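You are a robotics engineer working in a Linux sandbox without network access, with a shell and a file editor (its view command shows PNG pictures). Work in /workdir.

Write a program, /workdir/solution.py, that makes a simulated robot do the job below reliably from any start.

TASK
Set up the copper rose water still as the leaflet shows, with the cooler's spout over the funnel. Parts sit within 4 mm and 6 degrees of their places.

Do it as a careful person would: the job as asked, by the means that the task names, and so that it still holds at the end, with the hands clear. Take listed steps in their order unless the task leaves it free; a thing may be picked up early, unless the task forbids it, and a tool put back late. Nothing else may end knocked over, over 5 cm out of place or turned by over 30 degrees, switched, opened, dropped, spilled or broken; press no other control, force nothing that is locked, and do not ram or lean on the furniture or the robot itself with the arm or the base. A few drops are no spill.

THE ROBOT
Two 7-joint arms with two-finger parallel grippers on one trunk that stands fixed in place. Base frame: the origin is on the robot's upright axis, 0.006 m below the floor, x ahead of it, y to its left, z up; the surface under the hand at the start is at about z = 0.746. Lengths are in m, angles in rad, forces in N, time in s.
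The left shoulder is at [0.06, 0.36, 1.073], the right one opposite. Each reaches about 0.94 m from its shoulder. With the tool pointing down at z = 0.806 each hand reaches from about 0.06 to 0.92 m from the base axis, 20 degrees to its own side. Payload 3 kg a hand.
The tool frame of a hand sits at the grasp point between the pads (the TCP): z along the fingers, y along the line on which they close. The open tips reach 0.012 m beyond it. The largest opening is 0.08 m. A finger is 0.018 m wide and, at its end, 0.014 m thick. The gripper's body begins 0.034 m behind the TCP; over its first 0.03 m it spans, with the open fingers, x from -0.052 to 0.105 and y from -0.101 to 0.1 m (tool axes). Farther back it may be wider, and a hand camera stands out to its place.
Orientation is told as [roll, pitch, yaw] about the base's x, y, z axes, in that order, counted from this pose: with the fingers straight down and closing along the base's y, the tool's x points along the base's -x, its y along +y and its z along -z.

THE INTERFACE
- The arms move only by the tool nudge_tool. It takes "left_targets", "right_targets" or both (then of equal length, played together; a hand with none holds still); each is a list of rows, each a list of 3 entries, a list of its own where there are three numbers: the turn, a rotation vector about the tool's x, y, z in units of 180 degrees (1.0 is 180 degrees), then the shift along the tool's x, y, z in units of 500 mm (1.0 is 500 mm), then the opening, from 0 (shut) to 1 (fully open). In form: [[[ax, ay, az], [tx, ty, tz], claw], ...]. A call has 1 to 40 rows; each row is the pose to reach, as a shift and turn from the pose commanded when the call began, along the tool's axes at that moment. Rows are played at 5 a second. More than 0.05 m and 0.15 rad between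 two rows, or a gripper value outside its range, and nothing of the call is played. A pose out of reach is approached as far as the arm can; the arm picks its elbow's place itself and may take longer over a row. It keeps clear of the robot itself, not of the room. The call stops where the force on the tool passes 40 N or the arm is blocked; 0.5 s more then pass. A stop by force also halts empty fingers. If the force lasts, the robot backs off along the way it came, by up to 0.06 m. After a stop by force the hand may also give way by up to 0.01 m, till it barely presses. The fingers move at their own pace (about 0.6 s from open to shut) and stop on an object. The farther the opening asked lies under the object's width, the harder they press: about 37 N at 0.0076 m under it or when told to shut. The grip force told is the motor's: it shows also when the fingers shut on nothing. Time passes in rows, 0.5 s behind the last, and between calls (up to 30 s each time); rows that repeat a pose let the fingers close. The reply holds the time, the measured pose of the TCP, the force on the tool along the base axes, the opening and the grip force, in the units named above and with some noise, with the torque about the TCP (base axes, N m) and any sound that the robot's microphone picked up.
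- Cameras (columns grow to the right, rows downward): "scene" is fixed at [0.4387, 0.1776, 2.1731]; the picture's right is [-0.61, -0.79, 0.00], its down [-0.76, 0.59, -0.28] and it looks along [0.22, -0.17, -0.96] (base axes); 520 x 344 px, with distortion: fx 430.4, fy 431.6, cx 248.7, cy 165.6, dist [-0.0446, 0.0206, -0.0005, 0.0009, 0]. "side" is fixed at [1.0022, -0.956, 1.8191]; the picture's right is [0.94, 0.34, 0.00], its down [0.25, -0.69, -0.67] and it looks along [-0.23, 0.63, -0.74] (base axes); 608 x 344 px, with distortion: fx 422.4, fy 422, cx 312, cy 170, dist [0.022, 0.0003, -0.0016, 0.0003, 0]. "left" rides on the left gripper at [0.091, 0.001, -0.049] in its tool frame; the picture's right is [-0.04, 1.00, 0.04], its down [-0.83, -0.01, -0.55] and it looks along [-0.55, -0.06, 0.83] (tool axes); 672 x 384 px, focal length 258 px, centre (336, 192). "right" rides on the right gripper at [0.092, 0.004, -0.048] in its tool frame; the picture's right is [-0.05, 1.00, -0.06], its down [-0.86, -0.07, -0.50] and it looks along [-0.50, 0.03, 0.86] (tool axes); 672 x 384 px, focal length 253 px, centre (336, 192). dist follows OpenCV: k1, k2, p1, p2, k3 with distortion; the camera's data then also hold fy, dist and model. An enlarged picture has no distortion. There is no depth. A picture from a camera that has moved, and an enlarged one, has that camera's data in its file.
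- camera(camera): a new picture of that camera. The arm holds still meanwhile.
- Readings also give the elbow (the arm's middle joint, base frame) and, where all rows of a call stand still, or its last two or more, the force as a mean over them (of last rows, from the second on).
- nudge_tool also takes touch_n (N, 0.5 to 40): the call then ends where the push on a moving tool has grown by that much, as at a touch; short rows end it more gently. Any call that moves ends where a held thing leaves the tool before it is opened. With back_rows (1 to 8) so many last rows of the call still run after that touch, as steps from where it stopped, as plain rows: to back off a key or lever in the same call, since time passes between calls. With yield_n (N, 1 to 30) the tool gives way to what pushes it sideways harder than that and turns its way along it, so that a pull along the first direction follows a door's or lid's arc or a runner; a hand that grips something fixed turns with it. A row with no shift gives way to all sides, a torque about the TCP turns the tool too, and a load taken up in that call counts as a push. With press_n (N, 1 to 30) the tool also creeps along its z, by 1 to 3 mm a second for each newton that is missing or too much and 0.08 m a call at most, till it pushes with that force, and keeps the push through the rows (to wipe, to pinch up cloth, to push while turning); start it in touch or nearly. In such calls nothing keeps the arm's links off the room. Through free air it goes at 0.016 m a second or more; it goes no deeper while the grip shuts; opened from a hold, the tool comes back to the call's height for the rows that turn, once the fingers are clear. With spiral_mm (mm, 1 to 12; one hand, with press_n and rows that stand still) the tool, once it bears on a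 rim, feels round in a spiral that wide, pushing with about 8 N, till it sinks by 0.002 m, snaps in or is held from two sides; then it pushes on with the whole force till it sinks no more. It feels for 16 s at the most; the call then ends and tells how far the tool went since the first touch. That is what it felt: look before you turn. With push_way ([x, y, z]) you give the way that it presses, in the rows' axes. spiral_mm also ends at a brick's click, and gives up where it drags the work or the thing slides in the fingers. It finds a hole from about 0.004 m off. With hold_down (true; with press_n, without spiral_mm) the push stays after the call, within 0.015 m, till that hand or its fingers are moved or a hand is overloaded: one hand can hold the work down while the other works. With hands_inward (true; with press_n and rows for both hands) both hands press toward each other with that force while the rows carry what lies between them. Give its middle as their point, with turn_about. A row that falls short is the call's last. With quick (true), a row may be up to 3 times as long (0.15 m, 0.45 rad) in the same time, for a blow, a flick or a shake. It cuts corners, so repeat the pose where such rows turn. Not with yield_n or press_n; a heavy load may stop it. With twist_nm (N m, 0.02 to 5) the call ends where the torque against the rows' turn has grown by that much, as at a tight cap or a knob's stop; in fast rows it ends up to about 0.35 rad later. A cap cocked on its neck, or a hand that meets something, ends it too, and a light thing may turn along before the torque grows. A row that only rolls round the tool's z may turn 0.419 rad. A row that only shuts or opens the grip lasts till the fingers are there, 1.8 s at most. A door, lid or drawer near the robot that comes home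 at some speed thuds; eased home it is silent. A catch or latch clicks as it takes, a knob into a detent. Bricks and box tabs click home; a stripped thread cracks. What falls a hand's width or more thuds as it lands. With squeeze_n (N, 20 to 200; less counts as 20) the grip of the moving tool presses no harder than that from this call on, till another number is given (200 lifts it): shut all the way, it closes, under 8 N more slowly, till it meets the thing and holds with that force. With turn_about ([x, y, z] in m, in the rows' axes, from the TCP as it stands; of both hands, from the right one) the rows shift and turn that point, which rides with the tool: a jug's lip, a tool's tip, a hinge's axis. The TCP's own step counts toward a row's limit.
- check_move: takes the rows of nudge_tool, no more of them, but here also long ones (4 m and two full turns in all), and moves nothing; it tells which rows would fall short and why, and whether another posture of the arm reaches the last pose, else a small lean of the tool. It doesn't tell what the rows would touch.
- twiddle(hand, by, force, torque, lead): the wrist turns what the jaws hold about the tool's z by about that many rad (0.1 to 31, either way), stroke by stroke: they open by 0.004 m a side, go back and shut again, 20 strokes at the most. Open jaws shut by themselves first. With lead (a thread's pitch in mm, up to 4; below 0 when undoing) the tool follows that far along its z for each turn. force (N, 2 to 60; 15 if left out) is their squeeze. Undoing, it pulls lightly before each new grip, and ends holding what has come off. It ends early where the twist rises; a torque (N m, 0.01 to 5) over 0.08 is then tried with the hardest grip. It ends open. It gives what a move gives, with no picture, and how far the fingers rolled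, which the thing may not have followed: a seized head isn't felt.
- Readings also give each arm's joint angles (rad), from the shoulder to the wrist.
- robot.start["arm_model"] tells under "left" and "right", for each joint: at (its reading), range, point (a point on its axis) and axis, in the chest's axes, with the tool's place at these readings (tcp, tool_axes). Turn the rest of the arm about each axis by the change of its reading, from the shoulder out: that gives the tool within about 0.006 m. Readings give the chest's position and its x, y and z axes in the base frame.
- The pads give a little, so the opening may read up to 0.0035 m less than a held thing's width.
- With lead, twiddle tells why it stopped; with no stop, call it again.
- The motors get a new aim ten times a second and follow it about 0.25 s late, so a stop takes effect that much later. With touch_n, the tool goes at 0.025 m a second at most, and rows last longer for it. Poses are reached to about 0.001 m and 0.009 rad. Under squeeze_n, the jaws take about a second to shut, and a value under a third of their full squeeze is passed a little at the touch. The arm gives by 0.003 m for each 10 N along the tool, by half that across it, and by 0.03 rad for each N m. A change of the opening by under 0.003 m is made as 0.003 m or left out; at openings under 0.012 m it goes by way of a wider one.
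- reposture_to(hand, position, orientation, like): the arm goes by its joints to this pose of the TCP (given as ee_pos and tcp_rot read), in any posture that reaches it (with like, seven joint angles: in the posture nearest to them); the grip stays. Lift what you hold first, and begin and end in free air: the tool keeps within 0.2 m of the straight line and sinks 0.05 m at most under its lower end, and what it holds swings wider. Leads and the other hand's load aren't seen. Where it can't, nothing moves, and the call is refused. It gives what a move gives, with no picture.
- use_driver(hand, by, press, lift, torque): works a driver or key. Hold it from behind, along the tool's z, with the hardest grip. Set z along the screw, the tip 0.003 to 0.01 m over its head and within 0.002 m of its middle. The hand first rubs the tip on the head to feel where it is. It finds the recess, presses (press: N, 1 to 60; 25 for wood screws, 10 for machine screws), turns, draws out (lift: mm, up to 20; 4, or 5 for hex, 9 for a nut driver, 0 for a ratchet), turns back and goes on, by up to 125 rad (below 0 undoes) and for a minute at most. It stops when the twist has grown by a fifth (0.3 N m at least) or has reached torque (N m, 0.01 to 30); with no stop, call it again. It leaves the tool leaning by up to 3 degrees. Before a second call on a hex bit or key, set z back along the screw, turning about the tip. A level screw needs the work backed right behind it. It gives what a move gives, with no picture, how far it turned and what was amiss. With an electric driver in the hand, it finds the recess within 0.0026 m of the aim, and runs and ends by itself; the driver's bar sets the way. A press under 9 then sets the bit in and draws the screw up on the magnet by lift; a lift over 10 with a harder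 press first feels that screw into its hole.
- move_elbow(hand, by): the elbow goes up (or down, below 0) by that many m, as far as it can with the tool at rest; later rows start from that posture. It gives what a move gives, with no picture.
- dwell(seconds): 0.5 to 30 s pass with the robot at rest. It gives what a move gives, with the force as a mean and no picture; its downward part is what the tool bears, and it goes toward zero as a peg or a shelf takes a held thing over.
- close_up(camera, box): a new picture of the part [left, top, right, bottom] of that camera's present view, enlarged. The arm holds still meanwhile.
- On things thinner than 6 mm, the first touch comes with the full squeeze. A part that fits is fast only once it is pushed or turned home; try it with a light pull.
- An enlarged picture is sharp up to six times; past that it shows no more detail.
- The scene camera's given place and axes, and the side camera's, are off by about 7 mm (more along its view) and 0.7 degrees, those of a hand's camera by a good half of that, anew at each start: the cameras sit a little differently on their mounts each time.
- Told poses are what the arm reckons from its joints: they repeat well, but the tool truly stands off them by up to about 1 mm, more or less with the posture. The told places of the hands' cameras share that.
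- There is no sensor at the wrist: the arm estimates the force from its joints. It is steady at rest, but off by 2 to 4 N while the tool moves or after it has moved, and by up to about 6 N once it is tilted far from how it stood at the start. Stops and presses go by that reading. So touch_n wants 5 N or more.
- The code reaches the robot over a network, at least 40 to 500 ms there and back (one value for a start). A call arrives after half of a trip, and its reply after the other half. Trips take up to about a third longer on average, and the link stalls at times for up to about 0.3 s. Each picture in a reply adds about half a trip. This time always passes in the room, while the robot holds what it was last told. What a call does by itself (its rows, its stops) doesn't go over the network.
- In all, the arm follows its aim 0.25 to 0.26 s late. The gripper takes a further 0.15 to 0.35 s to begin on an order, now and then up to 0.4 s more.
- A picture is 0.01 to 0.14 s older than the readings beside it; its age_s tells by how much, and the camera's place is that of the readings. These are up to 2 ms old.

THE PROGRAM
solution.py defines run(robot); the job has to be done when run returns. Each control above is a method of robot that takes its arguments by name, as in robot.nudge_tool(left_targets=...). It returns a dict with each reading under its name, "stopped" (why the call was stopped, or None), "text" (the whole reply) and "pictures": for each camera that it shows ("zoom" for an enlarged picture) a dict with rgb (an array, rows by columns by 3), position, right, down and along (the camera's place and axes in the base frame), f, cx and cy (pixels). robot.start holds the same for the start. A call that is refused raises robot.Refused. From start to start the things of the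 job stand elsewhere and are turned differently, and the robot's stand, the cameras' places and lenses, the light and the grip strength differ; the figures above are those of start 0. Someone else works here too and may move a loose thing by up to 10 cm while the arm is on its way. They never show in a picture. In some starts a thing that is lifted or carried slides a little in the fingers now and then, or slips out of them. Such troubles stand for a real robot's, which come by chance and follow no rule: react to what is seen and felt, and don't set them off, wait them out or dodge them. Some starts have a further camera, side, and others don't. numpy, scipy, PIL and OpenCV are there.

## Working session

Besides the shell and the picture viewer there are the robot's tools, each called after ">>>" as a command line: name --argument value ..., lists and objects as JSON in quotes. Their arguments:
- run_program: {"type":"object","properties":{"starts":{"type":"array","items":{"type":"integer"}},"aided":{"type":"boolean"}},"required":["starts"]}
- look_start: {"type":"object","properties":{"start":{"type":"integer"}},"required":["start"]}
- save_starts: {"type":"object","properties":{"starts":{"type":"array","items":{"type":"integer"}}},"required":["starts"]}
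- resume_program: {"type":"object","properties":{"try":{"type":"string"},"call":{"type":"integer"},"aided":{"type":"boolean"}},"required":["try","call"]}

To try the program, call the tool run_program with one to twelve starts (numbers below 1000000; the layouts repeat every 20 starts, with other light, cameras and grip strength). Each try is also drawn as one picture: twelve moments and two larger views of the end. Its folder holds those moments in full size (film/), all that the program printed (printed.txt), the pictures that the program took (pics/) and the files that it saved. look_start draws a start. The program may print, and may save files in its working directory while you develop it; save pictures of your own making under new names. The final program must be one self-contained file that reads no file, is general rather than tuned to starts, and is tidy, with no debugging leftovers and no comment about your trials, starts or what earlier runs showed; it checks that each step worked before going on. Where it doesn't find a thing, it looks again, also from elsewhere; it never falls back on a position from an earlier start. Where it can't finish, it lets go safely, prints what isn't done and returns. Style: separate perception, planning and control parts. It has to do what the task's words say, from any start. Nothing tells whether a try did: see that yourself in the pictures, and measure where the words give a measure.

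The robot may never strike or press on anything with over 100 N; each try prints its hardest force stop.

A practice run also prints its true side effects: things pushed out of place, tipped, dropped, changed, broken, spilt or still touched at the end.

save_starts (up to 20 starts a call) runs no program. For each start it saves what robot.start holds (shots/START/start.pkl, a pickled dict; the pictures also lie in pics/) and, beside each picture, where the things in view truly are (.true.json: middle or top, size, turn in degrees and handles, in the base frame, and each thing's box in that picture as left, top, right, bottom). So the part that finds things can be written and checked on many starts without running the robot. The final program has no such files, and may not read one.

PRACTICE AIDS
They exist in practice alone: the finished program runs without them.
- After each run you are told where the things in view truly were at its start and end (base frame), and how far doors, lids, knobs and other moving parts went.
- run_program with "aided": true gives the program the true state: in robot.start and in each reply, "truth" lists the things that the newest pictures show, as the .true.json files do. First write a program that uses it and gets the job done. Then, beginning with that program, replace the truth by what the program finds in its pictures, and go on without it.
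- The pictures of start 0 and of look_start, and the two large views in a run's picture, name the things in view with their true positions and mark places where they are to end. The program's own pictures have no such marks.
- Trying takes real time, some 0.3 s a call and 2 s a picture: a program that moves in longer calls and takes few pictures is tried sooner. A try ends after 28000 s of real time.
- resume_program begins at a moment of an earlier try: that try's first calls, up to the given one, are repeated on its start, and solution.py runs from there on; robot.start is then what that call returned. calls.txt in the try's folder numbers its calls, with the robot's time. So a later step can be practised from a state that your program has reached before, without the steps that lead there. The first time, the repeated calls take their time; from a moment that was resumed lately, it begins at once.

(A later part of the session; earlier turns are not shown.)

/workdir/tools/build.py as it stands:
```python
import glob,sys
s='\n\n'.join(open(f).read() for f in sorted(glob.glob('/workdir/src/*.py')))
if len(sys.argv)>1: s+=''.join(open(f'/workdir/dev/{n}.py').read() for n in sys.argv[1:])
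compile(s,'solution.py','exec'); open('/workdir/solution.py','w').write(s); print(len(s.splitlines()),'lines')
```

```bash
cd /workdir && wc -l src/*.py && cat src/80_job.py
```

```text
   100 src/00_head.py
   257 src/10_solids.py
   157 src/20_kit.py
   118 src/25_robot.py
   185 src/30_fit.py
   241 src/40_search.py
    36 src/45_calib.py
   221 src/50_scene.py
   470 src/60_plan.py
   125 src/70_arm.py
   404 src/80_job.py
  2314 total
# ======================================================================================
# Control: the job
# ======================================================================================

ROUGH_TABLE_HEIGHT = 0.742
# Tool x, y, pitch and yaw from which the left hand overlooks its half of the table.
LOOKOUTS = ((0.60, 0.32, 0, 0), (0.74, 0.36, 0.15, -1.57), (0.76, 0.26, 0.35, -3.0),
            (0.68, 0.12, 0, -1.3), (0.62, 0.08, 0, 0), (0.72, 0.12, 0, 1.2))


def lookouts(side, tours_made):
    """Tool poses that overlook one half of the table, from a little elsewhere each time."""
    sign, aside = SIDES[side], (0, 0, 0.07, -0.05)[tours_made % 4]
    return tool_poses([(x, sign * (y + aside) - 0.06, 1.03, 0, pitch, sign * yaw)
                       for x, y, pitch, yaw in LOOKOUTS])


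class Assembler:
    TOUCH = 7
    HOVER = 25 * MM
    TRIES = 12

    def __init__(self, robot):
        self.arms = {side: Arm(robot, side) for side in SIDES}
        self.scene = Scene()
        self.planner = Planner(self.scene, {side: arm.linkage for side, arm in self.arms.items()})
        self.tours_made = 0
        self.searched = defaultdict(list)  # for each lost part, where it was looked for in vain
        self.way_back = None  # the transfer that would return the held part, and its depth there

    # ---- moving about

    def travel(self, arm, pose):
        """Takes the hand through free air to the pose."""
        arm.fly(self.planner.way(arm.side, arm.aim, pose, max(arm.width, arm.opening), arm.load))

    def travel_near(self, arm, pose):
        width = max(arm.width, arm.opening)
        self.travel(arm, self.planner.free_pose(arm.side, pose, width, arm.load))

    @staticmethod
    def parked(arm):
        return norm(arm.pose[:3, 3] - parking(arm.side)) < 0.02

    def above_all(self, arm):
        return arm.pose[2, 3] > self.scene.level + 0.38

    def park(self, arm):
        if self.parked(arm):
            return
        try:
            self.travel(arm, tool_poses([*parking(arm.side), 0, 0, 0])[0])
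        except Setback:
            if not self.above_all(arm):
                raise
        if arm.wryness > 0.15 or not self.parked(arm):
            arm.straighten()

    def call_on(self, side):
        """The arm of that side, in a plain posture and with the other one out of its way."""
        for arm in self.arms.values():
            if arm.side != side or arm.wryness > 0.4:
                self.park(arm)
        return self.arms[side]

    def tour(self, side):
        """Takes a hand to each of its lookouts in turn."""
        arm = self.call_on(side)
        arm.opening = FULL_OPENING
        for pose in lookouts(side, self.tours_made):
            self.travel_near(arm, pose)
            yield arm

    # ---- getting to know the table

    def get_acquainted(self):
        """Finds the table, the board and the parts, and how the cameras sit on the hands."""
        views, fingertips = {}, {}
        for side, arm in self.arms.items():
            pictures, tools = zip(*[(arm.picture(), arm.pose) for _ in self.tour(side)])
            fingertips[side] = fingertip_view(pictures), Body(OPEN_FINGERTIPS, tools[0])
            arm.mount = rough_mount(*fingertips[side])
            views[side] = [View(picture, arm.mount, fingers(tool, FULL_OPENING))
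                           for picture, tool in zip(pictures, tools)]
        self.tours_made += 1
        all_views = sum(views.values(), [])
        table, _ = find_table(all_views, ROUGH_TABLE_HEIGHT)
        guess = Body(BOARD, frame((table.origin[2] + 0.021) * UP), 0.96)
        guess, _ = Survey(all_views, table).find(guess, slack=5 * MM)
        boards = []
        for side, arm in reversed(self.arms.items()):
            close_views = [arm.look_at(guess.middle, 0.15) for _ in self.tour(side)]
            arm.mount, board, quality = fit_mount(close_views, guess, *fingertips[side], arm.mount)
            if quality < 0.6:
                raise Setback("the board was not found")
            boards.append(board)
            for view in views[side]:
                view.pose = view.told @ arm.mount
        board = replace(boards[0], scale=np.mean([board.scale for board in boards]))
        self.scene.furnish(all_views, table, board)
        self.scene.take_stock(Survey(all_views, self.scene.bodies["table"]))

    def look_around(self):
        """Looks the table over anew, and searches for the parts that are not where they were."""
        sides = sorted(SIDES, key=lambda side: self.parked(self.arms[side]))
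        survey = Survey([arm.look() for side in sides for arm in self.tour(side)], self.scene.bodies["table"])
        self.tours_made += 1
        self.scene.update(survey)
        for step in STEPS:
            if step.name not in self.scene.bodies:
                self.search(step, survey)

    def inspect(self, point, arm=None):
        """Close views of a place from three sides, or from as near to them as the hand gets."""
        arm = arm or self.call_on("left" if point[1] > 0 else "right")
        arm.opening, views = FULL_OPENING, []
        for tool in tool_poses([(0, 0, 0, 0, -0.15, yaw) for yaw in (-1.5, 0, 1.5)]):
            with suppress(NoWay):
                self.travel_near(arm, vantage(point, tool, 0.23))
            views.append(arm.look_at(point, 0.085))
        return views

    def search(self, step, survey):
        """Follows up the leads to a lost part, fresh ones first, till it is made out clearly."""
        def visits(place):
            return sum(norm(place - other) < 0.02 for other in self.searched[step.name])

        part, possible = self.scene.standing(step.shape), partial(self.scene.could_rest, step.name)
        finds = [(None, 0.55, [])]
        leads = self.scene.leads(step, survey, thorough=bool(self.searched[step.name]))
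        for place in sorted(leads, key=visits)[:5]:
            self.searched[step.name].append(place)
            views = self.inspect(place)
            finds.append((*find_fallen(views, part, place, self.scene.near(place), possible), views))
            if finds[-1][1] > 0.62:
                break
        found, _, views = max(finds, key=lambda find: find[1])
        if found:
            self.scene.recover(step.name, found, views)
            self.searched[step.name].clear()

    def check_surroundings(self, arm):
        for name in self.scene.gone([arm.look()], 0.25):
            raise Setback(f"the {name} is not where it was")

    def measure(self, name, views, **options):
        if not self.scene.refine(name, views, **options):
            if name not in ("board", *self.scene.installed):
                self.scene.doubted.add(name)
            raise Setback(f"the {name} is not where it was")
        return self.scene.bodies[name]

    def examine(self, arm, name, tool, views=(), **options):
        """Measures a thing from over a tool pose, and from all round if it doesn't show plainly."""
        body = self.scene.bodies[name]
        self.travel_near(arm, vantage(body.middle, tool, 0.18))
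        views = [*views, arm.look_at(body.corners)]
        body = self.measure(name, views, **options)
        if not shows_plainly(views, body, self.scene.around(name)):
            body = self.measure(name, self.inspect(body.middle, arm), **options)
        return body

    def measure_hosts(self, arm, transfer):
        """Looks at each seat of the part from two sides, with the hand turned as it will be there."""
        for joint, mouth in zip(transfer.step.joints, self.scene.mouths(transfer.step)):
            pose, views = vantage(mouth, transfer.release, 0.15), []
            for aside in (-0.035, 0.035):
                self.travel_near(arm, pose @ frame((0, aside, 0)))
                views.append(arm.look_at(mouth, 0.05))
            self.measure(joint.host, views, pivot=mouth)

    # ---- taking a part

    def grasp(self, arm, transfer, wary):
        name, hold = transfer.step.name, transfer.hold
        wide, width, _ = openings(hold, self.scene.scale)
        part = self.examine(arm, name, self.scene.bodies[name].pose @ transfer.grip, tilt=0)
        arm.opening = wide
        self.travel(arm, raised(part.pose @ transfer.grip, 0.05))
        if wary:
            self.check_surroundings(arm)
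        for _ in range(2):
            part = self.measure(name, [arm.look_at(part.corners)], tilt=0)
            target = part.pose @ transfer.grip
            if difference(arm.aim, target)[0] > 0.6 * MM:
                arm.move(target, 5 * MM, touch_n=10)
            if difference(arm.pose, target)[0] > 3 * MM:
                raise Setback(f"the hand met something on its way down to the {name}")
        arm.set_opening(width + 0.01 if hold.from_inside else 0.0)
        if abs(arm.width - width) > 5 * MM:
            arm.set_opening(wide)
            raise Setback(f"the fingers missed the {name}")
        self.scene.forget(name)
        arm.load = Body(transfer.step.shape, inverse(arm.pose) @ part.pose, part.scale)

    def measure_load(self, arm, name):
        """Sees how the part sits in the fingers."""
        if arm.empty:
            raise Setback(f"the {name} slipped out of the fingers")
        held, quality = find_in_hand(arm.look_at_load(), arm.held, arm.pose)
        if quality < SEEN:
            raise Setback(f"the {name} was not made out in the fingers")
        arm.load = held.at(inverse(arm.pose) @ held.pose)

    # ---- placing a part

    def lower(self, arm, transfer, goal, depth, fall=0):
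        """Brings the held part down to the goal, or to the fall over it; tells whether it got there."""
        def tool_at(height):
            return raised(goal @ inverse(arm.load.pose), height)

        leeway = 3 * MM if transfer.spot is None else 9 * MM
        self.travel(arm, arm.linkage.within_reach(tool_at(depth + self.HOVER)[None])[0])
        self.measure_load(arm, transfer.step.name)
        if arm.move(tool_at(depth + 4 * MM), 4 * MM, touch_n=self.TOUCH):
            for push in (self.TOUCH, 2 * self.TOUCH):
                arm.move(tool_at(fall or -7 * MM), 2 * MM, touch_n=push)
                if arm.empty or abs(arm.held.origin[2] - goal[2, 3] - fall) < leeway:
                    return True
                if not find_in_hand(arm.look_at_load(), arm.held, arm.pose)[0].upright:
                    break
        arm.rise(goal[2, 3] + depth + self.HOVER - arm.held.origin[2])
        return False

    def set_down(self, arm, transfer):
        """Takes the held part to its place or spot, trying a little aside if need be; returns its pose."""
        step, in_place = transfer.step, transfer.spot is None
        depth, fall = np.array([step.depth, transfer.hold.fall]) * MM * self.scene.scale * in_place
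        for attempt in range(7 if in_place else 2):
            if attempt == 3:
                self.measure_hosts(arm, transfer)
            self.measure_load(arm, step.name)
            goal = self.scene.goal(step) if in_place else transfer.spot
            goal = goal @ self.planner.turn_to_place(transfer, arm.load, goal)
            aside = carry(frame(yaw=2.4 * attempt), (MM if attempt else 0, 0, 0))
            if self.lower(arm, transfer, displaced(goal, aside), depth, fall):
                return goal
        raise Setback(f"the {step.name} does not go into its seat")

    def open_jaws(self, arm, hold):
        """Opens the jaws, a little higher up if they are hemmed in."""
        gripping, released = arm.opening, openings(hold, self.scene.scale)[2]
        arm.set_opening(released)
        for _ in range(3):
            if not arm.empty:
                arm.set_opening(gripping)
                arm.rise(3 * MM)
                arm.set_opening(released)
        arm.load = None

    def let_go(self, arm, transfer, pose):
        """Leaves the part and sees how it came to rest near the pose."""
        step = transfer.step
        self.open_jaws(arm, transfer.hold)
        shape = step.showing if step.showing and transfer.spot is None else step.shape
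        part = self.scene.bodies[step.name] = Body(shape, pose, self.scene.scale)
        views = [arm.look_at(part.corners)]
        arm.rise(0.04)
        self.examine(arm, step.name, arm.aim, views, tilt=0.03)

    def slide(self, arm, transfer):
        """Draws the held thing over the table toward its spot; returns the pose that it came to."""
        start = arm.held.pose
        target = transfer.spot @ inverse(arm.load.pose)
        arm.move(raised(target, arm.aim[2, 3] - target[2, 3]), 2 * MM, touch_n=15)
        pose = find_swivel(arm.look_at_load(), arm.held, arm.pose[:3, 3]).pose
        others = set(transfer.sliding) - {transfer.step.name}
        self.scene.bodies.update(self.scene.moved(others, pose @ inverse(start)))
        return pose

    def push(self, arm, transfer):
        """Pushes a part toward its spot with the shut fingers, and finds where it rolled to."""
        name = transfer.step.name
        start = self.scene.bodies[name].pose @ transfer.grip
        self.examine(arm, name, start, tilt=0)
        arm.set_opening(0.0)
        self.travel(arm, raised(start, 0.05))
        arm.move(start, 3 * MM, touch_n=15)
        if difference(arm.pose, start)[0] > 4 * MM:
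            raise Setback(f"the hand met something on its way down to the {name}")
        arm.move(transfer.release, 2 * MM, touch_n=10)
        arm.move(displaced(arm.aim, 8 * MM * unit((start - transfer.release)[:3, 3])), touch_n=10)
        arm.rise(0.05)
        self.scene.bodies[name] = self.scene.bodies[name].at(transfer.spot)
        self.scene.doubted.add(name)
        self.look_around()

    def carry_out(self, transfer, wary=False):
        """Makes the transfer; if wary, only while everything in view is where it was."""
        arm = self.call_on(transfer.side)
        arm.opening = FULL_OPENING
        if transfer.hold is None:
            self.push(arm, transfer)
            return
        if transfer.spot is None:
            self.measure_hosts(arm, transfer)
            if wary:
                self.check_surroundings(arm)
        self.grasp(arm, transfer, wary)
        if transfer.sliding:
            self.let_go(arm, transfer, self.slide(arm, transfer))
            return
        lift = self.planner.lift(arm.held)
        self.way_back = replace(transfer, spot=arm.held.pose), lift - self.HOVER
        arm.rise(lift)
        self.let_go(arm, transfer, self.set_down(arm, transfer))

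    # ---- after a setback

    def put_back(self, arm):
        """Returns the held part to where it came from; tells whether that worked."""
        transfer, depth = self.way_back
        try:
            arrived = self.lower(arm, transfer, transfer.spot, depth)
        except Setback:
            return False
        if arrived:
            self.let_go(arm, transfer, transfer.spot)
        return arrived

    def put_aside(self, arm):
        """Lowers the held part till it touches bare table, and leaves it there."""
        transfer, _ = self.way_back
        with suppress(Setback):
            self.travel(arm, raised(self.planner.resting_pose(arm.side, arm.aim, arm.width, arm.load), 0.04))
        arm.move(raised(arm.aim, self.scene.level - arm.held.bottom - 0.01), 4 * MM, touch_n=self.TOUCH)
        self.open_jaws(arm, transfer.hold)
        arm.rise(0.1)

    def withdraw(self):
        """Empties the hands and takes them up, out of whatever they were at."""
        for arm in self.arms.values():
            if arm.load:
                self.scene.last_seen[self.way_back[0].step.name] = arm.held.middle
                if not arm.empty and not self.put_back(arm) and not arm.empty:
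                    self.put_aside(arm)
            arm.load = None
            if not self.above_all(arm):
                arm.move(arm.over(0.06), 6 * MM, touch_n=2 * self.TOUCH)

    # ---- the whole job

    def advance(self, step, wary):
        """Makes one move toward getting the step done, or notes that it is."""
        if step.name not in self.scene.bodies:
            raise Setback(f"the {step.name} was not found")
        if not self.scene.seated(step):
            transfer = self.planner.transfer(step)
            if np.isinf(transfer.cost):
                self.scene.doubted.add(step.name)
                raise Setback(f"no hand can bring the {step.name} to its place")
            try:
                self.carry_out(transfer, wary)
            except Setback:
                self.planner.failed.append(transfer)
                raise
        if step.name in self.scene.bodies and self.scene.seated(step):
            self.scene.installed.append(step.name)

    def check_spout(self):
        """Tells whether the spout is still over the funnel; if not, the cooler counts as undone."""
        step = next(step for step in STEPS if step.name == "cooler")
        self.measure(step.name, self.inspect(self.scene.bodies[step.name].lugs.middle))
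        if not self.scene.seated(step):
            self.scene.installed.remove(step.name)
        return step.name in self.scene.installed

    def build(self):
        """Puts the parts in place in turn and looks them over; tells whether all was found right."""
        tries, unsure = Counter(), False
        while tries[len(self.scene.installed)] < self.TRIES:
            tries[len(self.scene.installed)] += 1
            try:
                if not self.scene.bodies:
                    self.get_acquainted()
                    unsure = any(step.name not in self.scene.bodies for step in STEPS)
                if unsure or not self.scene.undone:
                    self.withdraw()
                    self.look_around()
                if self.scene.undone:
                    self.advance(self.scene.undone[0], wary=not unsure)
                elif self.check_spout():
                    return True
                unsure = False
            except Setback as setback:
                print(f"Setback: {setback}.")
                unsure = True
        return False

    def stand_clear(self):
        self.withdraw()
        for arm in self.arms.values():
            self.park(arm)


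def run(robot):
    assembler = Assembler(robot)
    done = assembler.build()
    try:
        assembler.stand_clear()
    except Setback as setback:
        print(f"The hands are not parked: {setback}.")
    undone = [step.name for step in assembler.scene.undone] or ["the last check"]
    print("The still is set up." if done else f"Not done: {', '.join(undone)}.")
```

```bash
cd /workdir && awk '$1>=1328 && $1<=1440' runs/038_start70/log.txt | grep -v ' l n' | sed -E 's/ q \[[^]]*\]//; s/ +/ /g' | cut -c1-130 | head -50; cat src/60_plan.py
```

```text
1328 fit #158 dome 2 q 0.90 d [ 0.2 -0.3 0.2] at [754.5 30.2 962.1] tilt [ 0.1 -0.1] yaw 29.2
1330 mv c713 t1636 r n14 [ 810.9 -106.5 1049.5] [ 0. -12. 40.2] F [ 0.3 0.5 -0.4] w 80.0 
1332 mv c715 t1638 r n8 [ 765.4 -52.5 1049.7] [ 0. -11.9 40.2] F [1. 1.4 0.6] w 80.0 
1333 fit #159 coil 2 q 0.77 d [ 0.3 0.2 -0.8] at [775.9 -89.1 937.1] tilt [-0.2 -0.2] yaw -0.6
1333 SETBACK the right hand has no free way
1335 mv c717 t1642 r n14 {'touch_n': 14} [ 765.8 -52.8 1109.7] [ 0. -11.9 40.2] F [-0.8 0.7 -0.9] w 80.0 
1339 mv c718 t1648 r n22 [ 600.9 -380.6 1029.1] [-0.1 -0.1 0. ] F [-0.2 -0.7 -1.8] w 80.0 
1340 mv c719 t1649 r n4 {'touch_n': 15} [ 599.9 -379.8 1030.2] [-0.1 -0.1 0. ] F [ 0.6 0. -2.2] w 80.0 
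1343 mv c721 t1654 r n20 [ 740. -419.7 1029.8] [-0.2 8.5 90.1] F [-0.4 0.5 -0.5] w 80.0 
1346 mv c723 t1659 r n19 [ 760. -319.7 1030.1] [ -0.1 20. 172. ] F [-0.1 0. 0.9] w 80.0 
1349 mv c725 t1664 r n21 [ 679.5 -179.1 1030.8] [-0.2 -0.1 74.6] F [ 0.6 1.1 -2. ] w 80.0 
1350 mv c726 t1665 r n4 {'touch_n': 15} [ 680. -180.6 1029.3] [ 0.5 0.1 74.6] F [ 0.1 0.7 -1.3] w 80.0 
1353 mv c728 t1670 r n17 [ 620.2 -139.8 1030.1] [-0.1 0.1 0. ] F [ 1.9 -0.3 -0.2] w 80.0 
1355 mv c730 t1674 r n16 [ 720.5 -180.1 1029.6] [ -0.3 0.1 -68.9] F [ 0.4 1.4 -0.4] w 80.0 
1358 mv c732 t1679 r n22 [ 451.6 -360.7 1330.5] [ 0.1 0.1 -0.2] F [-0.8 0.9 -1.1] w 80.0 
1359 mv c733 t1680 r n4 {'touch_n': 15} [ 449.7 -360. 1330.4] [ 0.2 0.1 -0.2] F [-0.8 1. -1.1] w 80.0 
1360 posture c734 [ 449.7 -359.9 1330.3] 
1382 stock #160 scale 0.9769 level 0.7408 missing []
1382 plan #161
1382 == pipe left hold 0 cost 2.7 pitch,yaw [-12. -79.] 
1391 fit #162 dome 2 q 0.87 d [ 0.1 0.4 -0.6] at [754.6 30.6 961.5] tilt [ 0.1 -0.2] yaw 29.2
1395 fit #163 coil 2 q 0.82 d [-0.5 -0.4 0.6] at [775.4 -89.5 937.7] tilt [-0.3 -0. ] yaw -0.6
1399 fit #164 pipe 1 q 0.85 d [ 0.1 0.3 -0.6] at [578.6 235.9 793. ] tilt [0. 0.] yaw -99.0
1400 fit #165 pipe 1 q 0.88 d [-0.3 0.2 0.2] at [578.4 236.1 793.2] tilt [0. 0.] yaw -99.1
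1403 fit #166 pipe 1 q 0.87 d [ 0.3 -0.1 -0.3] at [578.6 236. 792.9] tilt [0. 0.] yaw -99.1
1409 load #167 q 0.86 rot [0.9 0. 0.4] foot [-0.8 1.5 0.8] tilt [ 0. -0.9] 
1420 load #168 q 0.85 rot [-0.2 -0.3 -0. ] foot [ 0.2 -0.4 0. ] tilt [-0.4 0.4] 
1432 RELEASE off [ 0.1 -0. 0.2] F [-0.5 -0.2 3. ]
1439 fit #169 pipe 2 q 0.77 d [-0.1 -0.7 -0.3] at [764.9 -30.1 988.7] tilt [-0. -0.1] yaw -80.4
1439 RESULT pipe off [ 0.1 -0.5 -0.2] tilt 0.1 yaw -0.2 q 0.80
1439 plan #170
1439 == thermometer right hold 0 cost 3.5 pitch,yaw [12. -2.8] 
# ======================================================================================
# Planning: grips and ways
# ======================================================================================


def openings(hold, scale):
    """The jaws' opening to come to the part, on it, and to let it go."""
    width = hold.width * MM * scale
    if hold.from_inside:
        width -= 2 * FINGERTIP_THICKNESS
        return width - hold.gape * MM, width, width - hold.play * MM
    return min(width + hold.gape * MM, FULL_OPENING), width, width + hold.play * MM


def raised(poses, height):
    return displaced(poses, height * UP)


def vantage(point, tool, distance):
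    """The tool pose, turned as the given one, whose camera sees the point past the fingers."""
    pose = tool.copy()
    pose[:3, 3] = point - tool[:3, :3] @ (CAMERA + distance * unit(np.array([-0.4, 0, 1])))
    return pose


def likenesses(shape):
    """Turns about the shape's axis after which it looks the same."""
    return np.array([frame(yaw=yaw) for yaw in np.arange(0, 6.28, shape.period or 10 * DEG)])


@dataclass(frozen=True)
class Transfer:
    """One hand takes a step's part to a spot or, with no spot, to its place."""
    step: Step
    spot: np.ndarray = None
    cost: float = np.inf
    side: str = None
    hold: Hold = None           # with none, the shut fingers push the part
    grip: np.ndarray = None     # the tool's pose in the part's frame
    release: np.ndarray = None  # the tool's pose where it lets go
    sliding: tuple = ()  # the things that slide along over the table, if nothing is lifted


def cheapest(transfers):
    return min(transfers, key=lambda transfer: transfer.cost)


class Planner:
    USUAL_COST = 4.0
    ROOM = 0.02
    EASY_REACH = 0.927
    LONGEST_SLIDE = 0.041

    def __init__(self, scene, linkages):
        self.scene, self.linkages = scene, linkages
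        self.failed = []  # the transfers that ended in a setback

    def gaps(self, side, poses, width, obstacles, load=None):
        """For each obstacle and tool pose, how far the arm and its load stay clear."""
        balls = hand_balls(width)
        if load is not None:
            balls = np.vstack([balls, np.insert(load.filling, 3, 4 * MM, axis=1)])
        forearm, radii = self.linkages[side].forearm_balls(poses)
        centres = np.einsum("nij,kj->nki", poses[:, :3, :3], balls[:, :3]) + poses[:, None, :3, 3]
        centres, radii = np.hstack([centres, forearm]), np.hstack([balls[:, 3], radii])
        other_arm = [Body(PARKED_ARM, frame(parking(other))) for other in SIDES if other != side]
        gaps = []
        for body in (*obstacles, *other_arm):
            gap = norm(centres - body.middle) - body.shape.radius * body.scale
            near = gap - radii < 2 * self.ROOM
            if near.any():
                gap[near] = body.distance(centres[near])
            gaps.append((gap - radii).min(1))
        return np.array(gaps)

    def costs(self, side, poses, width, obstacles, rise, slack=0):
        """How awkward it is to come straight down to each tool pose; inf if impossible."""
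        linkage = self.linkages[side]
        reach = np.minimum(linkage.spare_reach(poses), linkage.spare_reach(raised(poses, rise)))
        turn, lean = linkage.spare_turn(poses), angle_between(poses[:, :3, 2], -UP)
        camera_low, slant = poses[:, 2, 0] < 0, abs(poses[:, 2, 1])
        costs = (ramp(reach, 0.03, 0) ** 2 + 0.5 * ramp(turn, 0.3, 0) + 0.1 * (1 + poses[:, 0, 0])
                 + (lean / (30 * DEG)) ** 2 * np.where(camera_low, 1.0, 0.5) + (4 * slant) ** 2)
        too_steep = (lean > np.where(camera_low, 56, 80) * DEG) | (slant > 0.55)
        costs[(reach < -slack) | (turn < -15 * slack) | too_steep] = np.inf
        for height in (0, 0.03):
            possible = np.isfinite(costs)
            gaps = self.gaps(side, raised(poses[possible], height), width, obstacles)
            costs[possible] += np.where(gaps > -slack, 1.5 * ramp(gaps, self.ROOM, 0) ** 2, np.inf).sum(0)
        return costs

    def _grips(self, hold, pose, pitches):
        """Tool poses in the frame of a part at the pose, for each pitch (rows) and place (columns).

        Thin and spare holds on a lying part are taken with the very tips, which stay off the table.
        """
        pitch = np.array(pitches)[:, None]
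        corner = (abs(np.cos(pitch)) + abs(np.sin(pitch))) * 9 * MM
        by_the_tips = (hold.width < 15 or hold.spare) and abs(pose[2, 2]) < 0.6
        back = np.sign(pitch) * ((corner - 4 * MM) * by_the_tips + hold.short * MM)
        x, y, yaw = np.transpose(hold.places * np.array([MM * self.scene.scale] * 2 + [DEG]))
        z = hold.limit * MM * self.scene.scale + (-corner if hold.spare else corner)
        values = np.broadcast_arrays(x + back * np.cos(yaw), y + back * np.sin(yaw), z, 0, pitch, yaw)
        grips = tool_poses(np.stack(values, -1).reshape(-1, 6)) @ frame(-PAD_MIDDLE * UP)
        return grips.reshape(len(pitch), -1, 4, 4)

    def _grip_costs(self, side, step, hold, grips, pose, placing=False, slack=0):
        """The cost of each grip on the part when it is at the pose."""
        wide, _, released = openings(hold, self.scene.scale)
        pose = raised(pose, placing * hold.fall * MM)
        margins = {"walls": 0.012, **{other.name: 2.5 * MM for other in self.scene.undone}}
        obstacles = [replace(body, margin=margins.get(name, 0))
                     for name, body in self.scene.bodies.items() if name != step.name]
        obstacles.append(Body(step.shape, pose, self.scene.scale))
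        costs = self.costs(side, pose @ grips.reshape(-1, 4, 4), released if placing else wide,
                           obstacles, step.depth * MM + 0.01 if placing else 0.05, slack)
        return costs.reshape(grips.shape[:-2])

    def _misgivings(self, step, releases):
        """A cost for letting go with the hand turned as it was in more than one failed transfer."""
        failures = sum(angle_between(releases[..., :3, 0], other.release[:3, 0]) < 20 * DEG
                       for other in self.failed if other.step.name == step.name)
        return 2 * np.maximum(failures - 1, 0)

    @staticmethod
    def _blindness(step, grips):
        """A cost for grips with which an end of the part is out of the camera's view."""
        ahead = inverse(grips)[..., 0, :] @ np.insert(step.shape.filling[:10], 3, 1, axis=1).T
        return 2 * ramp(ahead.max(-1), 0.065, 0.095)

    def _best_move(self, step, start, spot=None):
        """The best transfer of the part from a pose to a spot, else to its place."""
        end = self.scene.goal(step) if spot is None else spot
        steepest = 54 + 6 * round(tilt_of(start) / (6 * DEG))
        pitches, moves = np.arange(-steepest, steepest + 1, 6), [Transfer(step, spot)]
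        holds = [hold for hold in step.holds if not hold.spare or tilt_of(start) > 20 * DEG]
        for hold, side in itertools.product(holds, SIDES):
            grips = self._grips(hold, start, pitches[abs(pitches) >= hold.least_lean] * DEG)
            taking = self._grip_costs(side, step, hold, grips, start) + self._blindness(step, grips)
            if not step.shape.period:
                taking[taking > taking.min(1, keepdims=True)] = np.inf
            grips, taking = grips[np.isfinite(taking)], taking[np.isfinite(taking)]
            if len(grips):
                releases = likenesses(step.shape) @ grips[:, None]
                costs = (taking[:, None] + self._grip_costs(side, step, hold, releases, end, spot is None)
                         + self._misgivings(step, end @ releases))
                i, j = np.unravel_index(costs.argmin(), costs.shape)
                moves.append(Transfer(step, spot, costs[i, j] + hold.cost, side, hold, grips[i],
                                      end @ releases[i, j]))
        return cheapest(moves)

    def _by_way_of(self, step, start, stops):
        """The best transfer to the part's place or to a stop, whose cost is that from there on."""
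        moves = [self._best_move(step, start)]
        for stop in stops:
            if stop.cost < moves[0].cost:
                move = self._best_move(stop.step, start, stop.spot)
                moves.append(replace(move, cost=move.cost + stop.cost))
        return cheapest(moves)

    def _standing_stops(self, step):
        """The part stood on the table. A fallen one may have to be turned there afterwards."""
        if np.isinf(step.standing_cost):
            return []
        lean = min(tilt_of(self.scene.bodies[step.name].pose), 60 * DEG)
        worst = 10 * self.USUAL_COST if lean > 20 * DEG and step.shape.period else np.inf
        return [Transfer(step, spot, step.standing_cost + min(self._best_move(step, spot).cost, worst))
                for spot in self.free_spots(step, lean=lean)]

    def _racking_stops(self, step):
        """The pipe stood in its rack, or in the rack's post alone and pointing any way."""
        stops, post = [], Joint("pipe rack", (0, 0, 40), (0, 0, 40))
        for yaw in np.array([0, *range(40, 321, 20)]) * DEG if post.host in self.scene.bodies else ():
            pointer = Joint(post.host, (np.cos(yaw), np.sin(yaw), 40), (1, 0, 40))
            racking = replace(step, joints=[post, pointer])
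            pipe = Body(step.shape, self.scene.goal(racking), self.scene.scale)
            others = self.scene.without("table", post.host, step.name)
            if (min(other.distance(pipe.filling).min() for other in others) > 0.012
                    and self.scene.bodies["table"].distance(pipe.outer((PILLAR_X * MM, 0, 0))) < 6 * MM):
                onward = self._best_move(step, pipe.pose).cost
                stops.append(Transfer(racking, cost=self.USUAL_COST * (3 if yaw else 1) + onward))
        return stops

    def _move_or_regrip(self, step):
        """The transfer to the part's place, or else to where it can be gripped anew."""
        start = self.scene.bodies[step.name].pose
        plan = self._best_move(step, start)
        if plan.cost < min(step.standing_cost, 3 * self.USUAL_COST) + self.USUAL_COST:
            return plan
        if np.isinf(self._best_move(step, start, start).cost):
            return plan
        fallen = tilt_of(start) > 20 * DEG and len(step.shape.lies)
        stops = self._racking_stops(step) if fallen and step.name == "pipe" else self._standing_stops(step)
        plan = self._by_way_of(step, start, stops)
        if fallen and plan.cost > 4 * self.USUAL_COST:
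            lying = [Transfer(step, spot, self.USUAL_COST + self._by_way_of(step, spot, stops).cost)
                     for spot in self._lying_spots(step)]
            plan = cheapest([plan, self._by_way_of(step, start, lying)])
        return plan

    def _cost_among(self, step, bodies):
        """What the step would cost if the things stood as given."""
        return Planner(replace(self.scene, bodies=bodies), self.linkages)._move_or_regrip(step).cost

    def _clearing_moves(self, step):
        """Transfers that take a neighbour away: rather one that alone is in the way, else a near one."""
        bodies = self.scene.bodies
        for other in self.scene.undone:
            if other.name not in bodies or other.name in (step.name, *RACKED):
                continue
            apart = norm(bodies[other.name].origin - bodies[step.name].origin)
            if apart < 0.2:
                onward = self._cost_among(step, {n: b for n, b in bodies.items() if n != other.name})
                for spot in self.free_spots(other, away_from=step.name):
                    move = self._best_move(other, bodies[other.name].pose, spot)
                    yield replace(move, cost=move.cost + min(onward, 100 + apart / MM) + other.standing_cost)

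    def _free_to_shift(self, name, shift):
        """Whether a part stays on the table over the shift, and comes near nothing."""
        part = self.scene.bodies[name]
        points = part.filling + np.linspace(0, shift, 6)[:, None]
        room = np.min([body.distance(points).min(1) for body in self.scene.without("table", name)], 0)
        return (room.min() > min(room[0] - MM, 5 * MM)
                and self.scene.bodies["table"].inner(part.middle + shift)[0] > 0.07)

    def _fetches(self, step):
        """Slides toward a shoulder of a part that only the very fingertips reach."""
        part, hold = self.scene.bodies[step.name], step.holds[0]
        inward = unit(min((linkage.shoulder - part.origin for linkage in self.linkages.values()), key=norm))
< truncated lines 262-274 >
...cross, up = carry(inverse(track), part.filling).T
        options = grid(np.arange(4, 33, 7) * MM, np.arange(-12, 49, 12) * DEG, np.arange(0, 360, 20) * DEG)
        met = (abs(across) < 0.01) & (up > options[:, :1] + 3 * MM)
        options, backs = options[met.any(1)], np.where(met, along, np.inf).min(1)[met.any(1)] - 0.02
        tools = tool_poses([(*carry(track, (back, 0, height)), 0, pitch, yaw)
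                            for back, (height, pitch, yaw) in zip(backs, options)])
        tools = tools @ [frame((9 * MM * np.sign(pitch), 0, -0.012)) for pitch in options[:, 1]]
        pushes = []
        for side in SIDES:
            costs = self.costs(side, tools, 0, [*others, part], 0.05) + options[:, 0] / (7 * MM)
            for way in np.linspace(shift, shift / 4, 4):
                possible = np.isfinite(costs)
                costs[possible] += self.costs(side, displaced(tools[possible], way), 0, others, 0.05) / 4
            tool = tools[costs.argmin()]
            pushes.append(Transfer(step, displaced(part.pose, shift), costs.min(), side, None,
                                   inverse(part.pose) @ tool, displaced(tool, shift)))
        return cheapest(pushes)

    def _pushes(self, step):
        """Pushes that bring a fallen part to where it can be gripped, rather not toward the table's edge."""
        pushes = []
        for yaw, length in grid(np.arange(0, 360, 20) * DEG, [0.03, 0.06, 0.1, 0.15]):
            shift = carry(frame(yaw=yaw), (length, 0, 0))
            push = self._best_push(step, shift) if self._free_to_shift(step.name, shift) else Transfer(step)
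            if np.isfinite(push.cost):
                gripping = self._best_move(step, push.spot, push.spot).cost
                pushes.append(replace(push, cost=push.cost + gripping + 5 * ramp(np.cos(yaw), 0, -1)))
        for push in sorted(pushes, key=lambda push: push.cost)[:6]:
            bodies = {**self.scene.bodies, step.name: self.scene.bodies[step.name].at(push.spot)}
            yield replace(push, cost=push.cost + min(self._cost_among(step, bodies), 300))

    def _may_slide(self, names, motion):
        """Whether the motion keeps the first named body near its home and clear of all the rest."""
        body = self.scene.moved(names, motion)[names[0]]
        ends = np.linspace(body.shape.low, body.shape.high, 5)[1:4] * [1, 0, 0]
        way = norm(body.outer(ends) - body.at(self.scene.homes.get(names[0], body.pose)).outer(ends))
        points = body.outer(grid(*np.linspace(body.shape.low, body.shape.high, 9).T))
        return way.max() < self.LONGEST_SLIDE and all(
            other.distance(points).min() > 0.012 for other in self.scene.without("table", *names))

    def _rack_moves(self, step):
        """Slides of the pipe with its rack, after which the hand can lean the other way."""
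        names, pipe = ("pipe rack", "pipe"), self.scene.bodies["pipe"]
        shifts = sorted(spread_over(0.04, 0.01), key=lambda shift: shift[0])
        for yaw in np.arange(-24, 25, 6) * DEG:
            motions = (frame(pipe.middle + shift, yaw) @ frame(-pipe.middle) for shift in shifts)
            motion = next((motion for motion in motions if self._may_slide(names, motion)), None)
            if motion is not None:
                onward = self._cost_among(step, {**self.scene.bodies, **self.scene.moved(names, motion)})
                move = self._best_move(step, pipe.pose, motion @ pipe.pose)
                yield replace(move, cost=move.cost + onward + self.USUAL_COST, sliding=names)

    def _longest_reaches(self, motions):
        """For each motion of the board, how far a hand would then have to reach at the most."""
        shoulders = np.array([[linkage.shoulder] for linkage in self.linkages.values()])
        steps = [step for step in STEPS if step.name in self.scene.bodies]
        starts, seats = (np.array([scene.bodies[step.name].outer((step.holds[0].limit + 10) * MM * UP)
                                   for step in steps]) for scene in (self.scene, self.scene.finished()))
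        able = (norm(starts - shoulders) < self.EASY_REACH) | [step.name not in RACKED for step in steps]
        able |= ~able.any(0)
        return np.array([np.where(able, norm(carry(motion, seats) - shoulders), np.inf).min(0).max()
                         for motion in motions])

    def _board_pulls(self):
        """Pulls at a collar that bring far seats nearer. The board's other end trails behind."""
        board, shifts = self.scene.bodies["board"], spread_over(0.04, 4 * MM)
        collars = [board.outer(np.array([hold.places[0][0], 0, 0]) * MM) for hold in BOARD_STEP.holds]
        reach, = self._longest_reaches([np.eye(4)])
        for hold, collar, tail in zip(BOARD_STEP.holds, collars, collars[::-1]):
            step = replace(BOARD_STEP, holds=[hold])
            if reach < self.EASY_REACH or np.isinf(self._best_move(step, board.pose, board.pose).cost):
                continue
            yaws = np.angle((collar + shifts - tail) @ [1, 1j, 0] / ((collar - tail) @ [1, 1j, 0]))
            motions = [frame(collar + shift, yaw) @ frame(-collar) for shift, yaw in zip(shifts, yaws)]
            costs = np.maximum(self._longest_reaches(motions), self.EASY_REACH - 0.02) + 0.2 * norm(shifts)
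            for i in np.argsort(costs)[:np.sum(costs < reach - 3 * MM)]:
                if self._may_slide(["board"], motions[i]):
                    move = self._best_move(step, board.pose, motions[i] @ board.pose)
                    if np.isfinite(move.cost):
                        yield replace(move, cost=costs[i], sliding=("board",))
                        break

    def _removal(self, step):
        """The transfer that takes a part off the still again."""
        start, home = self.scene.bodies[step.name].pose, self.scene.homes.get(step.name)
        spots = self.free_spots(step) if home is None or step.name not in RACKED else [home]
        return cheapest([Transfer(step), *(self._best_move(step, start, spot) for spot in spots)])

    def transfer(self, step):
        """The next move toward getting the step done."""
        pulls = [] if self.scene.installed else list(self._board_pulls())
        if pulls:
            return cheapest(pulls)
        burdens = list(self.scene.resting_on(step.name))
        if burdens:
            return self._removal(burdens[-1])
        plan = self._move_or_regrip(step)
        if np.isinf(plan.cost):
            step = replace(step, holds=[replace(hold, gape=min(hold.play, 7), play=min(hold.play, 6))
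                                        for hold in step.holds])
            plan = self._move_or_regrip(step)
        if np.isinf(plan.cost):
            fallen = tilt_of(self.scene.bodies[step.name].pose) > 20 * DEG
            slides = self._pushes if fallen else self._rack_moves if step.name == "pipe" else self._fetches
            plan = cheapest([plan, *self._clearing_moves(step), *slides(step)])
        return plan

    def _table_places(self, from_edge):
        """Places all over the table's near half, at height zero."""
        places = grid(np.arange(from_edge, 0.34, 0.02), np.arange(-0.52, 0.53, 0.02), [0])
        return self.scene.bodies["table"].outer(places) * (1 - UP)

    def free_spots(self, step, tilt=0.0, lean=0.0, away_from=None):
        """Poses of the part on bare table, at that tilt, with room for a hand that leans so far."""
        table, part = self.scene.bodies["table"], self.scene.standing(step.shape).tipped(tilt)
        others, places = self.scene.without("table", step.name), self._table_places(0.06 if tilt else 0.05)
        if away_from:
            places = places[norm((places - self.scene.bodies[away_from].origin)[:, :2]) > 0.22]
        spots = np.array([displaced(copy.pose, place - part.middle * (1 - UP))
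                          for copy in turned_copies(part, 45 * DEG) for place in places])
        points = np.einsum("nij,kj->nki", spots[:, :3, :3], part.scale * step.shape.filling[:30])
        room = np.min([body.distance(points + spots[:, None, :3, 3]).min(1) for body in others], 0)
        spots, room = spots[room > 0.015], room[room > 0.015]
        hold = step.holds[0]
        grips = self._grips(hold, part.pose, [abs(abs(tilt) - lean), -abs(abs(tilt) - lean)])[:, ::3]
        tools = spots[:, None] @ grips[abs(angle_between((part.pose @ grips)[..., :3, 2], -UP) - lean) < DEG]
        costs = np.array([self.costs(side, tools.reshape(-1, 4, 4), openings(hold, part.scale)[0], others,
                                     0.05).reshape(tools.shape[:2]).min(1) for side in SIDES])
        inward, along, _ = table.inner(spots[:, :3, :3] @ step.shape.middle + spots[:, :3, 3]).T
        costs += 2 * ramp(room, 0.06, 0) + ramp(inward, 0.12, 0.05) + ramp(abs(along), 0.4, 0.55)
        costs += 0.1 * angle_between(spots[:, :3, 0], self.scene.bodies["board"].pose[:3, 0])
        chosen = []
        for cost in (costs.mean(0), costs.mean(0), *costs, *costs):
            for spot in chosen:
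                alike = angle_between(spots[:, :3, 0], spot[:3, 0]) < 60 * DEG
                cost[alike & (norm(spots[:, :3, 3] - spot[:3, 3]) < 0.1)] = np.inf
            if np.isfinite(cost).any():
                chosen.append(spots[cost.argmin()])
        return chosen

    def _lying_spots(self, step):
        """Where to lay a fallen part down anew; one that is upside down is left to settle."""
        pose = self.scene.bodies[step.name].pose
        tilt = 102 * DEG if tilt_of(pose) > 135 * DEG else step.shape.lies[0]
        return self.free_spots(step, np.copysign(tilt, pose[2, 1]), 50 * DEG)

    def turn_to_place(self, transfer, load, goal):
        """The turn of the held part, of those that look alike, that is best to place it with."""
        turns = likenesses(transfer.step.shape)
        grips = turns @ inverse(load.pose)
        changes = angle_between((goal @ grips)[:, :3, 1], transfer.release[:3, 1])
        for slack in (0, 2 * MM):
            costs = self._grip_costs(transfer.side, transfer.step, transfer.hold, grips, goal, True, slack)
            if np.isfinite(costs.min()):
                return turns[np.argmin(costs + changes)]
        raise Setback(f"the {transfer.step.name} can't be placed as it is held")

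    def lift(self, part):
        """How far a part must rise to be well clear of what it stands in or by."""
        heights = np.arange(0, 0.1, 5 * MM)
        points = part.filling + heights[:, None, None] * UP
        room = np.min([body.distance(points).min(1) for body in self.scene.without()], 0)
        return heights[room < 4 * MM].max(initial=0) + 0.03

    def resting_pose(self, side, tool, width, load):
        """The nearest tool pose, turned as the given one, at which the load touches bare table."""
        held, linkage = load.at(tool @ load.pose), self.linkages[side]
        shifts = self._table_places(0.09) - held.middle * (1 - UP) + (self.scene.level - held.bottom) * UP
        poses = np.array([displaced(tool, shift) for shift in shifts])
        room = self.gaps(side, poses, width, self.scene.without("table"), load).min(0)
        awkward = np.minimum(linkage.spare_reach(poses), linkage.spare_turn(poses)) < 0
        return poses[np.argmin(norm(shifts) + 4 * ramp(room, self.ROOM, -self.ROOM) + awkward)]

    def free_pose(self, side, pose, width, load=None):
        """The nearest tool pose, higher, closer in or off the wall, at which the hand has room."""
        shifts = grid(-np.arange(0, 0.13, 0.03), [0, -0.04, -0.08], np.arange(0, 0.25, 0.015))
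        shifts = shifts[np.argsort(norm(shifts * [1, 4, 1]))]
        poses = self.linkages[side].within_reach(np.array([displaced(pose, shift) for shift in shifts]))
        room = self.gaps(side, poses, width, self.scene.obstacles(load), load).min(0)
        return poses[np.minimum(room, 0.7 * self.ROOM).argmax()]

    def way(self, side, start, goal, width, load=None):
        """Tool poses that lead from start to goal through free air; a load is carried low."""
        linkage, obstacles = self.linkages[side], self.scene.obstacles(load)
        ends = self.gaps(side, np.array([start, goal]), width, obstacles, load)

        def lack(poses):
            """How much room each pose lacks; near the way's ends less will do."""
            need = np.min([gap[:, None] + 0.25 * norm(poses[:, :3, 3] - end[:3, 3]) - 8 * MM
                           for gap, end in zip(ends.T, (start, goal))], 0)
            gaps = self.gaps(side, poses, width, obstacles, load)
            return np.max(np.minimum(need, self.ROOM) - gaps, 0, initial=0)

        ways = []
        for bend in (0, -0.05, 0.05, -0.1, 0.1, -0.17, -0.25) if load else (0, -0.08, -0.16, -0.24):
            poses = self._way_over(linkage, start, goal, bend, lack, low=load is not None)
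            cost = self._risk(poses, load) if load else norm(np.diff(poses[:, :3, 3], axis=0)).sum()
            ways.append((lack(poses).max(), cost, poses))
        shortfall, _, poses = min(ways, key=lambda way: (max(way[0], 3 * MM), way[1]))
        if shortfall > self.ROOM / 2:
            raise NoWay(f"the {side} hand has no free way")
        return poses

    @staticmethod
    def _way_over(linkage, start, goal, bend, lack, low):
        """The way that bends outward by so much and climbs wherever room is lacking."""
        first, last = linkage.values(start), linkage.values(goal)
        count = 2 + int(max((norm((last - first)[:2]) + abs(bend)) / 0.025, norm((last - first)[3:]) / 0.11))
        values = np.linspace(first, last, count)
        values[:, 0] = np.maximum(values[:, 0] + bend * np.sin(np.linspace(0, np.pi, count)),
                                  np.minimum(values[:, 0], 0.5))
        lower, higher = sorted([first[2], last[2]])
        values[1:-1, 2] = lower if low else np.maximum(values[1:-1, 2], min(higher, 1.1))
        tight = np.ones(count, bool)
        while tight.any() and values[tight, 2].min() < 1.3:
            tight[tight] = lack(linkage.within_reach(tool_poses(values[tight]))) > 0
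            values[tight, 2] += 0.015
        apart = np.maximum(abs(np.arange(count) - np.arange(count)[:, None]) - 1, 0)
        values[:, 2] = np.max(values[:, 2] - apart * (0.05 if low else 0.015), 1)
        return linkage.within_reach(linkage.line(start, *tool_poses(values), goal, step=0.03))

    def _risk(self, poses, load):
        """The way's length, weighted by how far the load could fall and by what it might hit."""
        path = poses[:, :3, :3] @ load.middle + poses[:, :3, 3]
        beneath = path * (1 - UP) + (self.scene.level + 5 * MM) * UP
        room = np.min([body.distance(beneath) for body in self.scene.without("table")], 0)
        from_edge = self.scene.bodies["table"].inner(beneath)[:, 0]
        harm = (path[:, 2] - self.scene.level) * (1 + 3 * ramp(room, 0.08, 0)) + ramp(from_edge, 0.1, 0)
        return harm[1:] @ norm(np.diff(path, axis=0))
```

```bash
cd /workdir && python tools/build.py && python tools/lint.py; wc -l solution.py; grep -nE 'open\(|pickle|truth|imwrite|debug|TODO|start [0-9]|trial' solution.py | head; sed -n 1,100p solution.py
```

```text
2334 lines
long lines [] total 2334
2334 solution.py
"""Builds the copper rose water still from its loose parts, in the leaflet's order.

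The file has four parts: models of the things, perception, planning and control.
Lengths are in metres, except in the tables of dimensions, which are in millimetres.
A pose is a 4 x 4 matrix in the robot's base frame.
"""
import itertools
from collections import Counter, defaultdict
from contextlib import suppress
from copy import copy as duplicate
from dataclasses import dataclass, field, replace
from functools import cached_property, partial

import cv2
import numpy as np
from scipy import ndimage
from scipy.spatial.transform import Rotation

MM = 0.001
DEG = np.pi / 180
UP = np.array([0.0, 0.0, 1.0])


class Setback(Exception):
    """Something is not as the plan took it to be."""


class NoWay(Setback):
    """A hand can't get through free air to where it is wanted."""


def frame(origin=(0, 0, 0), yaw=0.0):
    """The upright pose at origin, turned by yaw."""
    pose = np.eye(4)
    pose[:2, :2] = [[np.cos(yaw), -np.sin(yaw)], [np.sin(yaw), np.cos(yaw)]]
    pose[:3, 3] = origin
    return pose


def displaced(pose, shift, turn=None):
    """The pose shifted, and turned about its own origin, along the base axes."""
    pose = pose.copy()
    pose[..., :3, 3] += shift
    if turn is not None:
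        pose[:3, :3] = Rotation.from_rotvec(turn).as_matrix() @ pose[:3, :3]
    return pose


def inverse(pose):
    return np.linalg.inv(pose)


def carry(pose, points):
    """Points given in a pose's frame, in the base frame."""
    return np.asarray(points) @ pose[:3, :3].T + pose[:3, 3]


def norm(vectors):
    return np.linalg.norm(vectors, axis=-1)


def unit(vectors):
    return vectors / (norm(vectors)[..., None] + 1e-12)


def angle_between(vectors, others):
    return np.arccos(np.clip(np.sum(unit(vectors) * unit(others), -1), -1, 1))


def wrap(angle, period=2 * np.pi):
    return (angle + period / 2) % period - period / 2


def yaw_of(pose):
    return np.arctan2(pose[1, 0], pose[0, 0])


def tilt_of(pose):
    return np.arccos(np.clip(pose[2, 2], -1, 1))


def grid(*axes):
    """All combinations of the axes' values, one a row."""
    return np.stack(np.meshgrid(*axes, indexing="ij"), -1).reshape(-1, len(axes))


def ramp(value, zero, one):
    return np.clip((value - zero) / (one - zero), 0, 1)


def spread_over(reach, step):
    """Level shifts on a square grid round zero."""
    steps = np.arange(-round(reach / step), round(reach / step) + 1) * step
    return grid(steps, steps, [0.0])


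def difference(pose, other):
    """The distance and the angle between two poses."""
    change = inverse(pose) @ other
    return norm(change[:3, 3]), Rotation.from_matrix(change[:3, :3]).magnitude()
```

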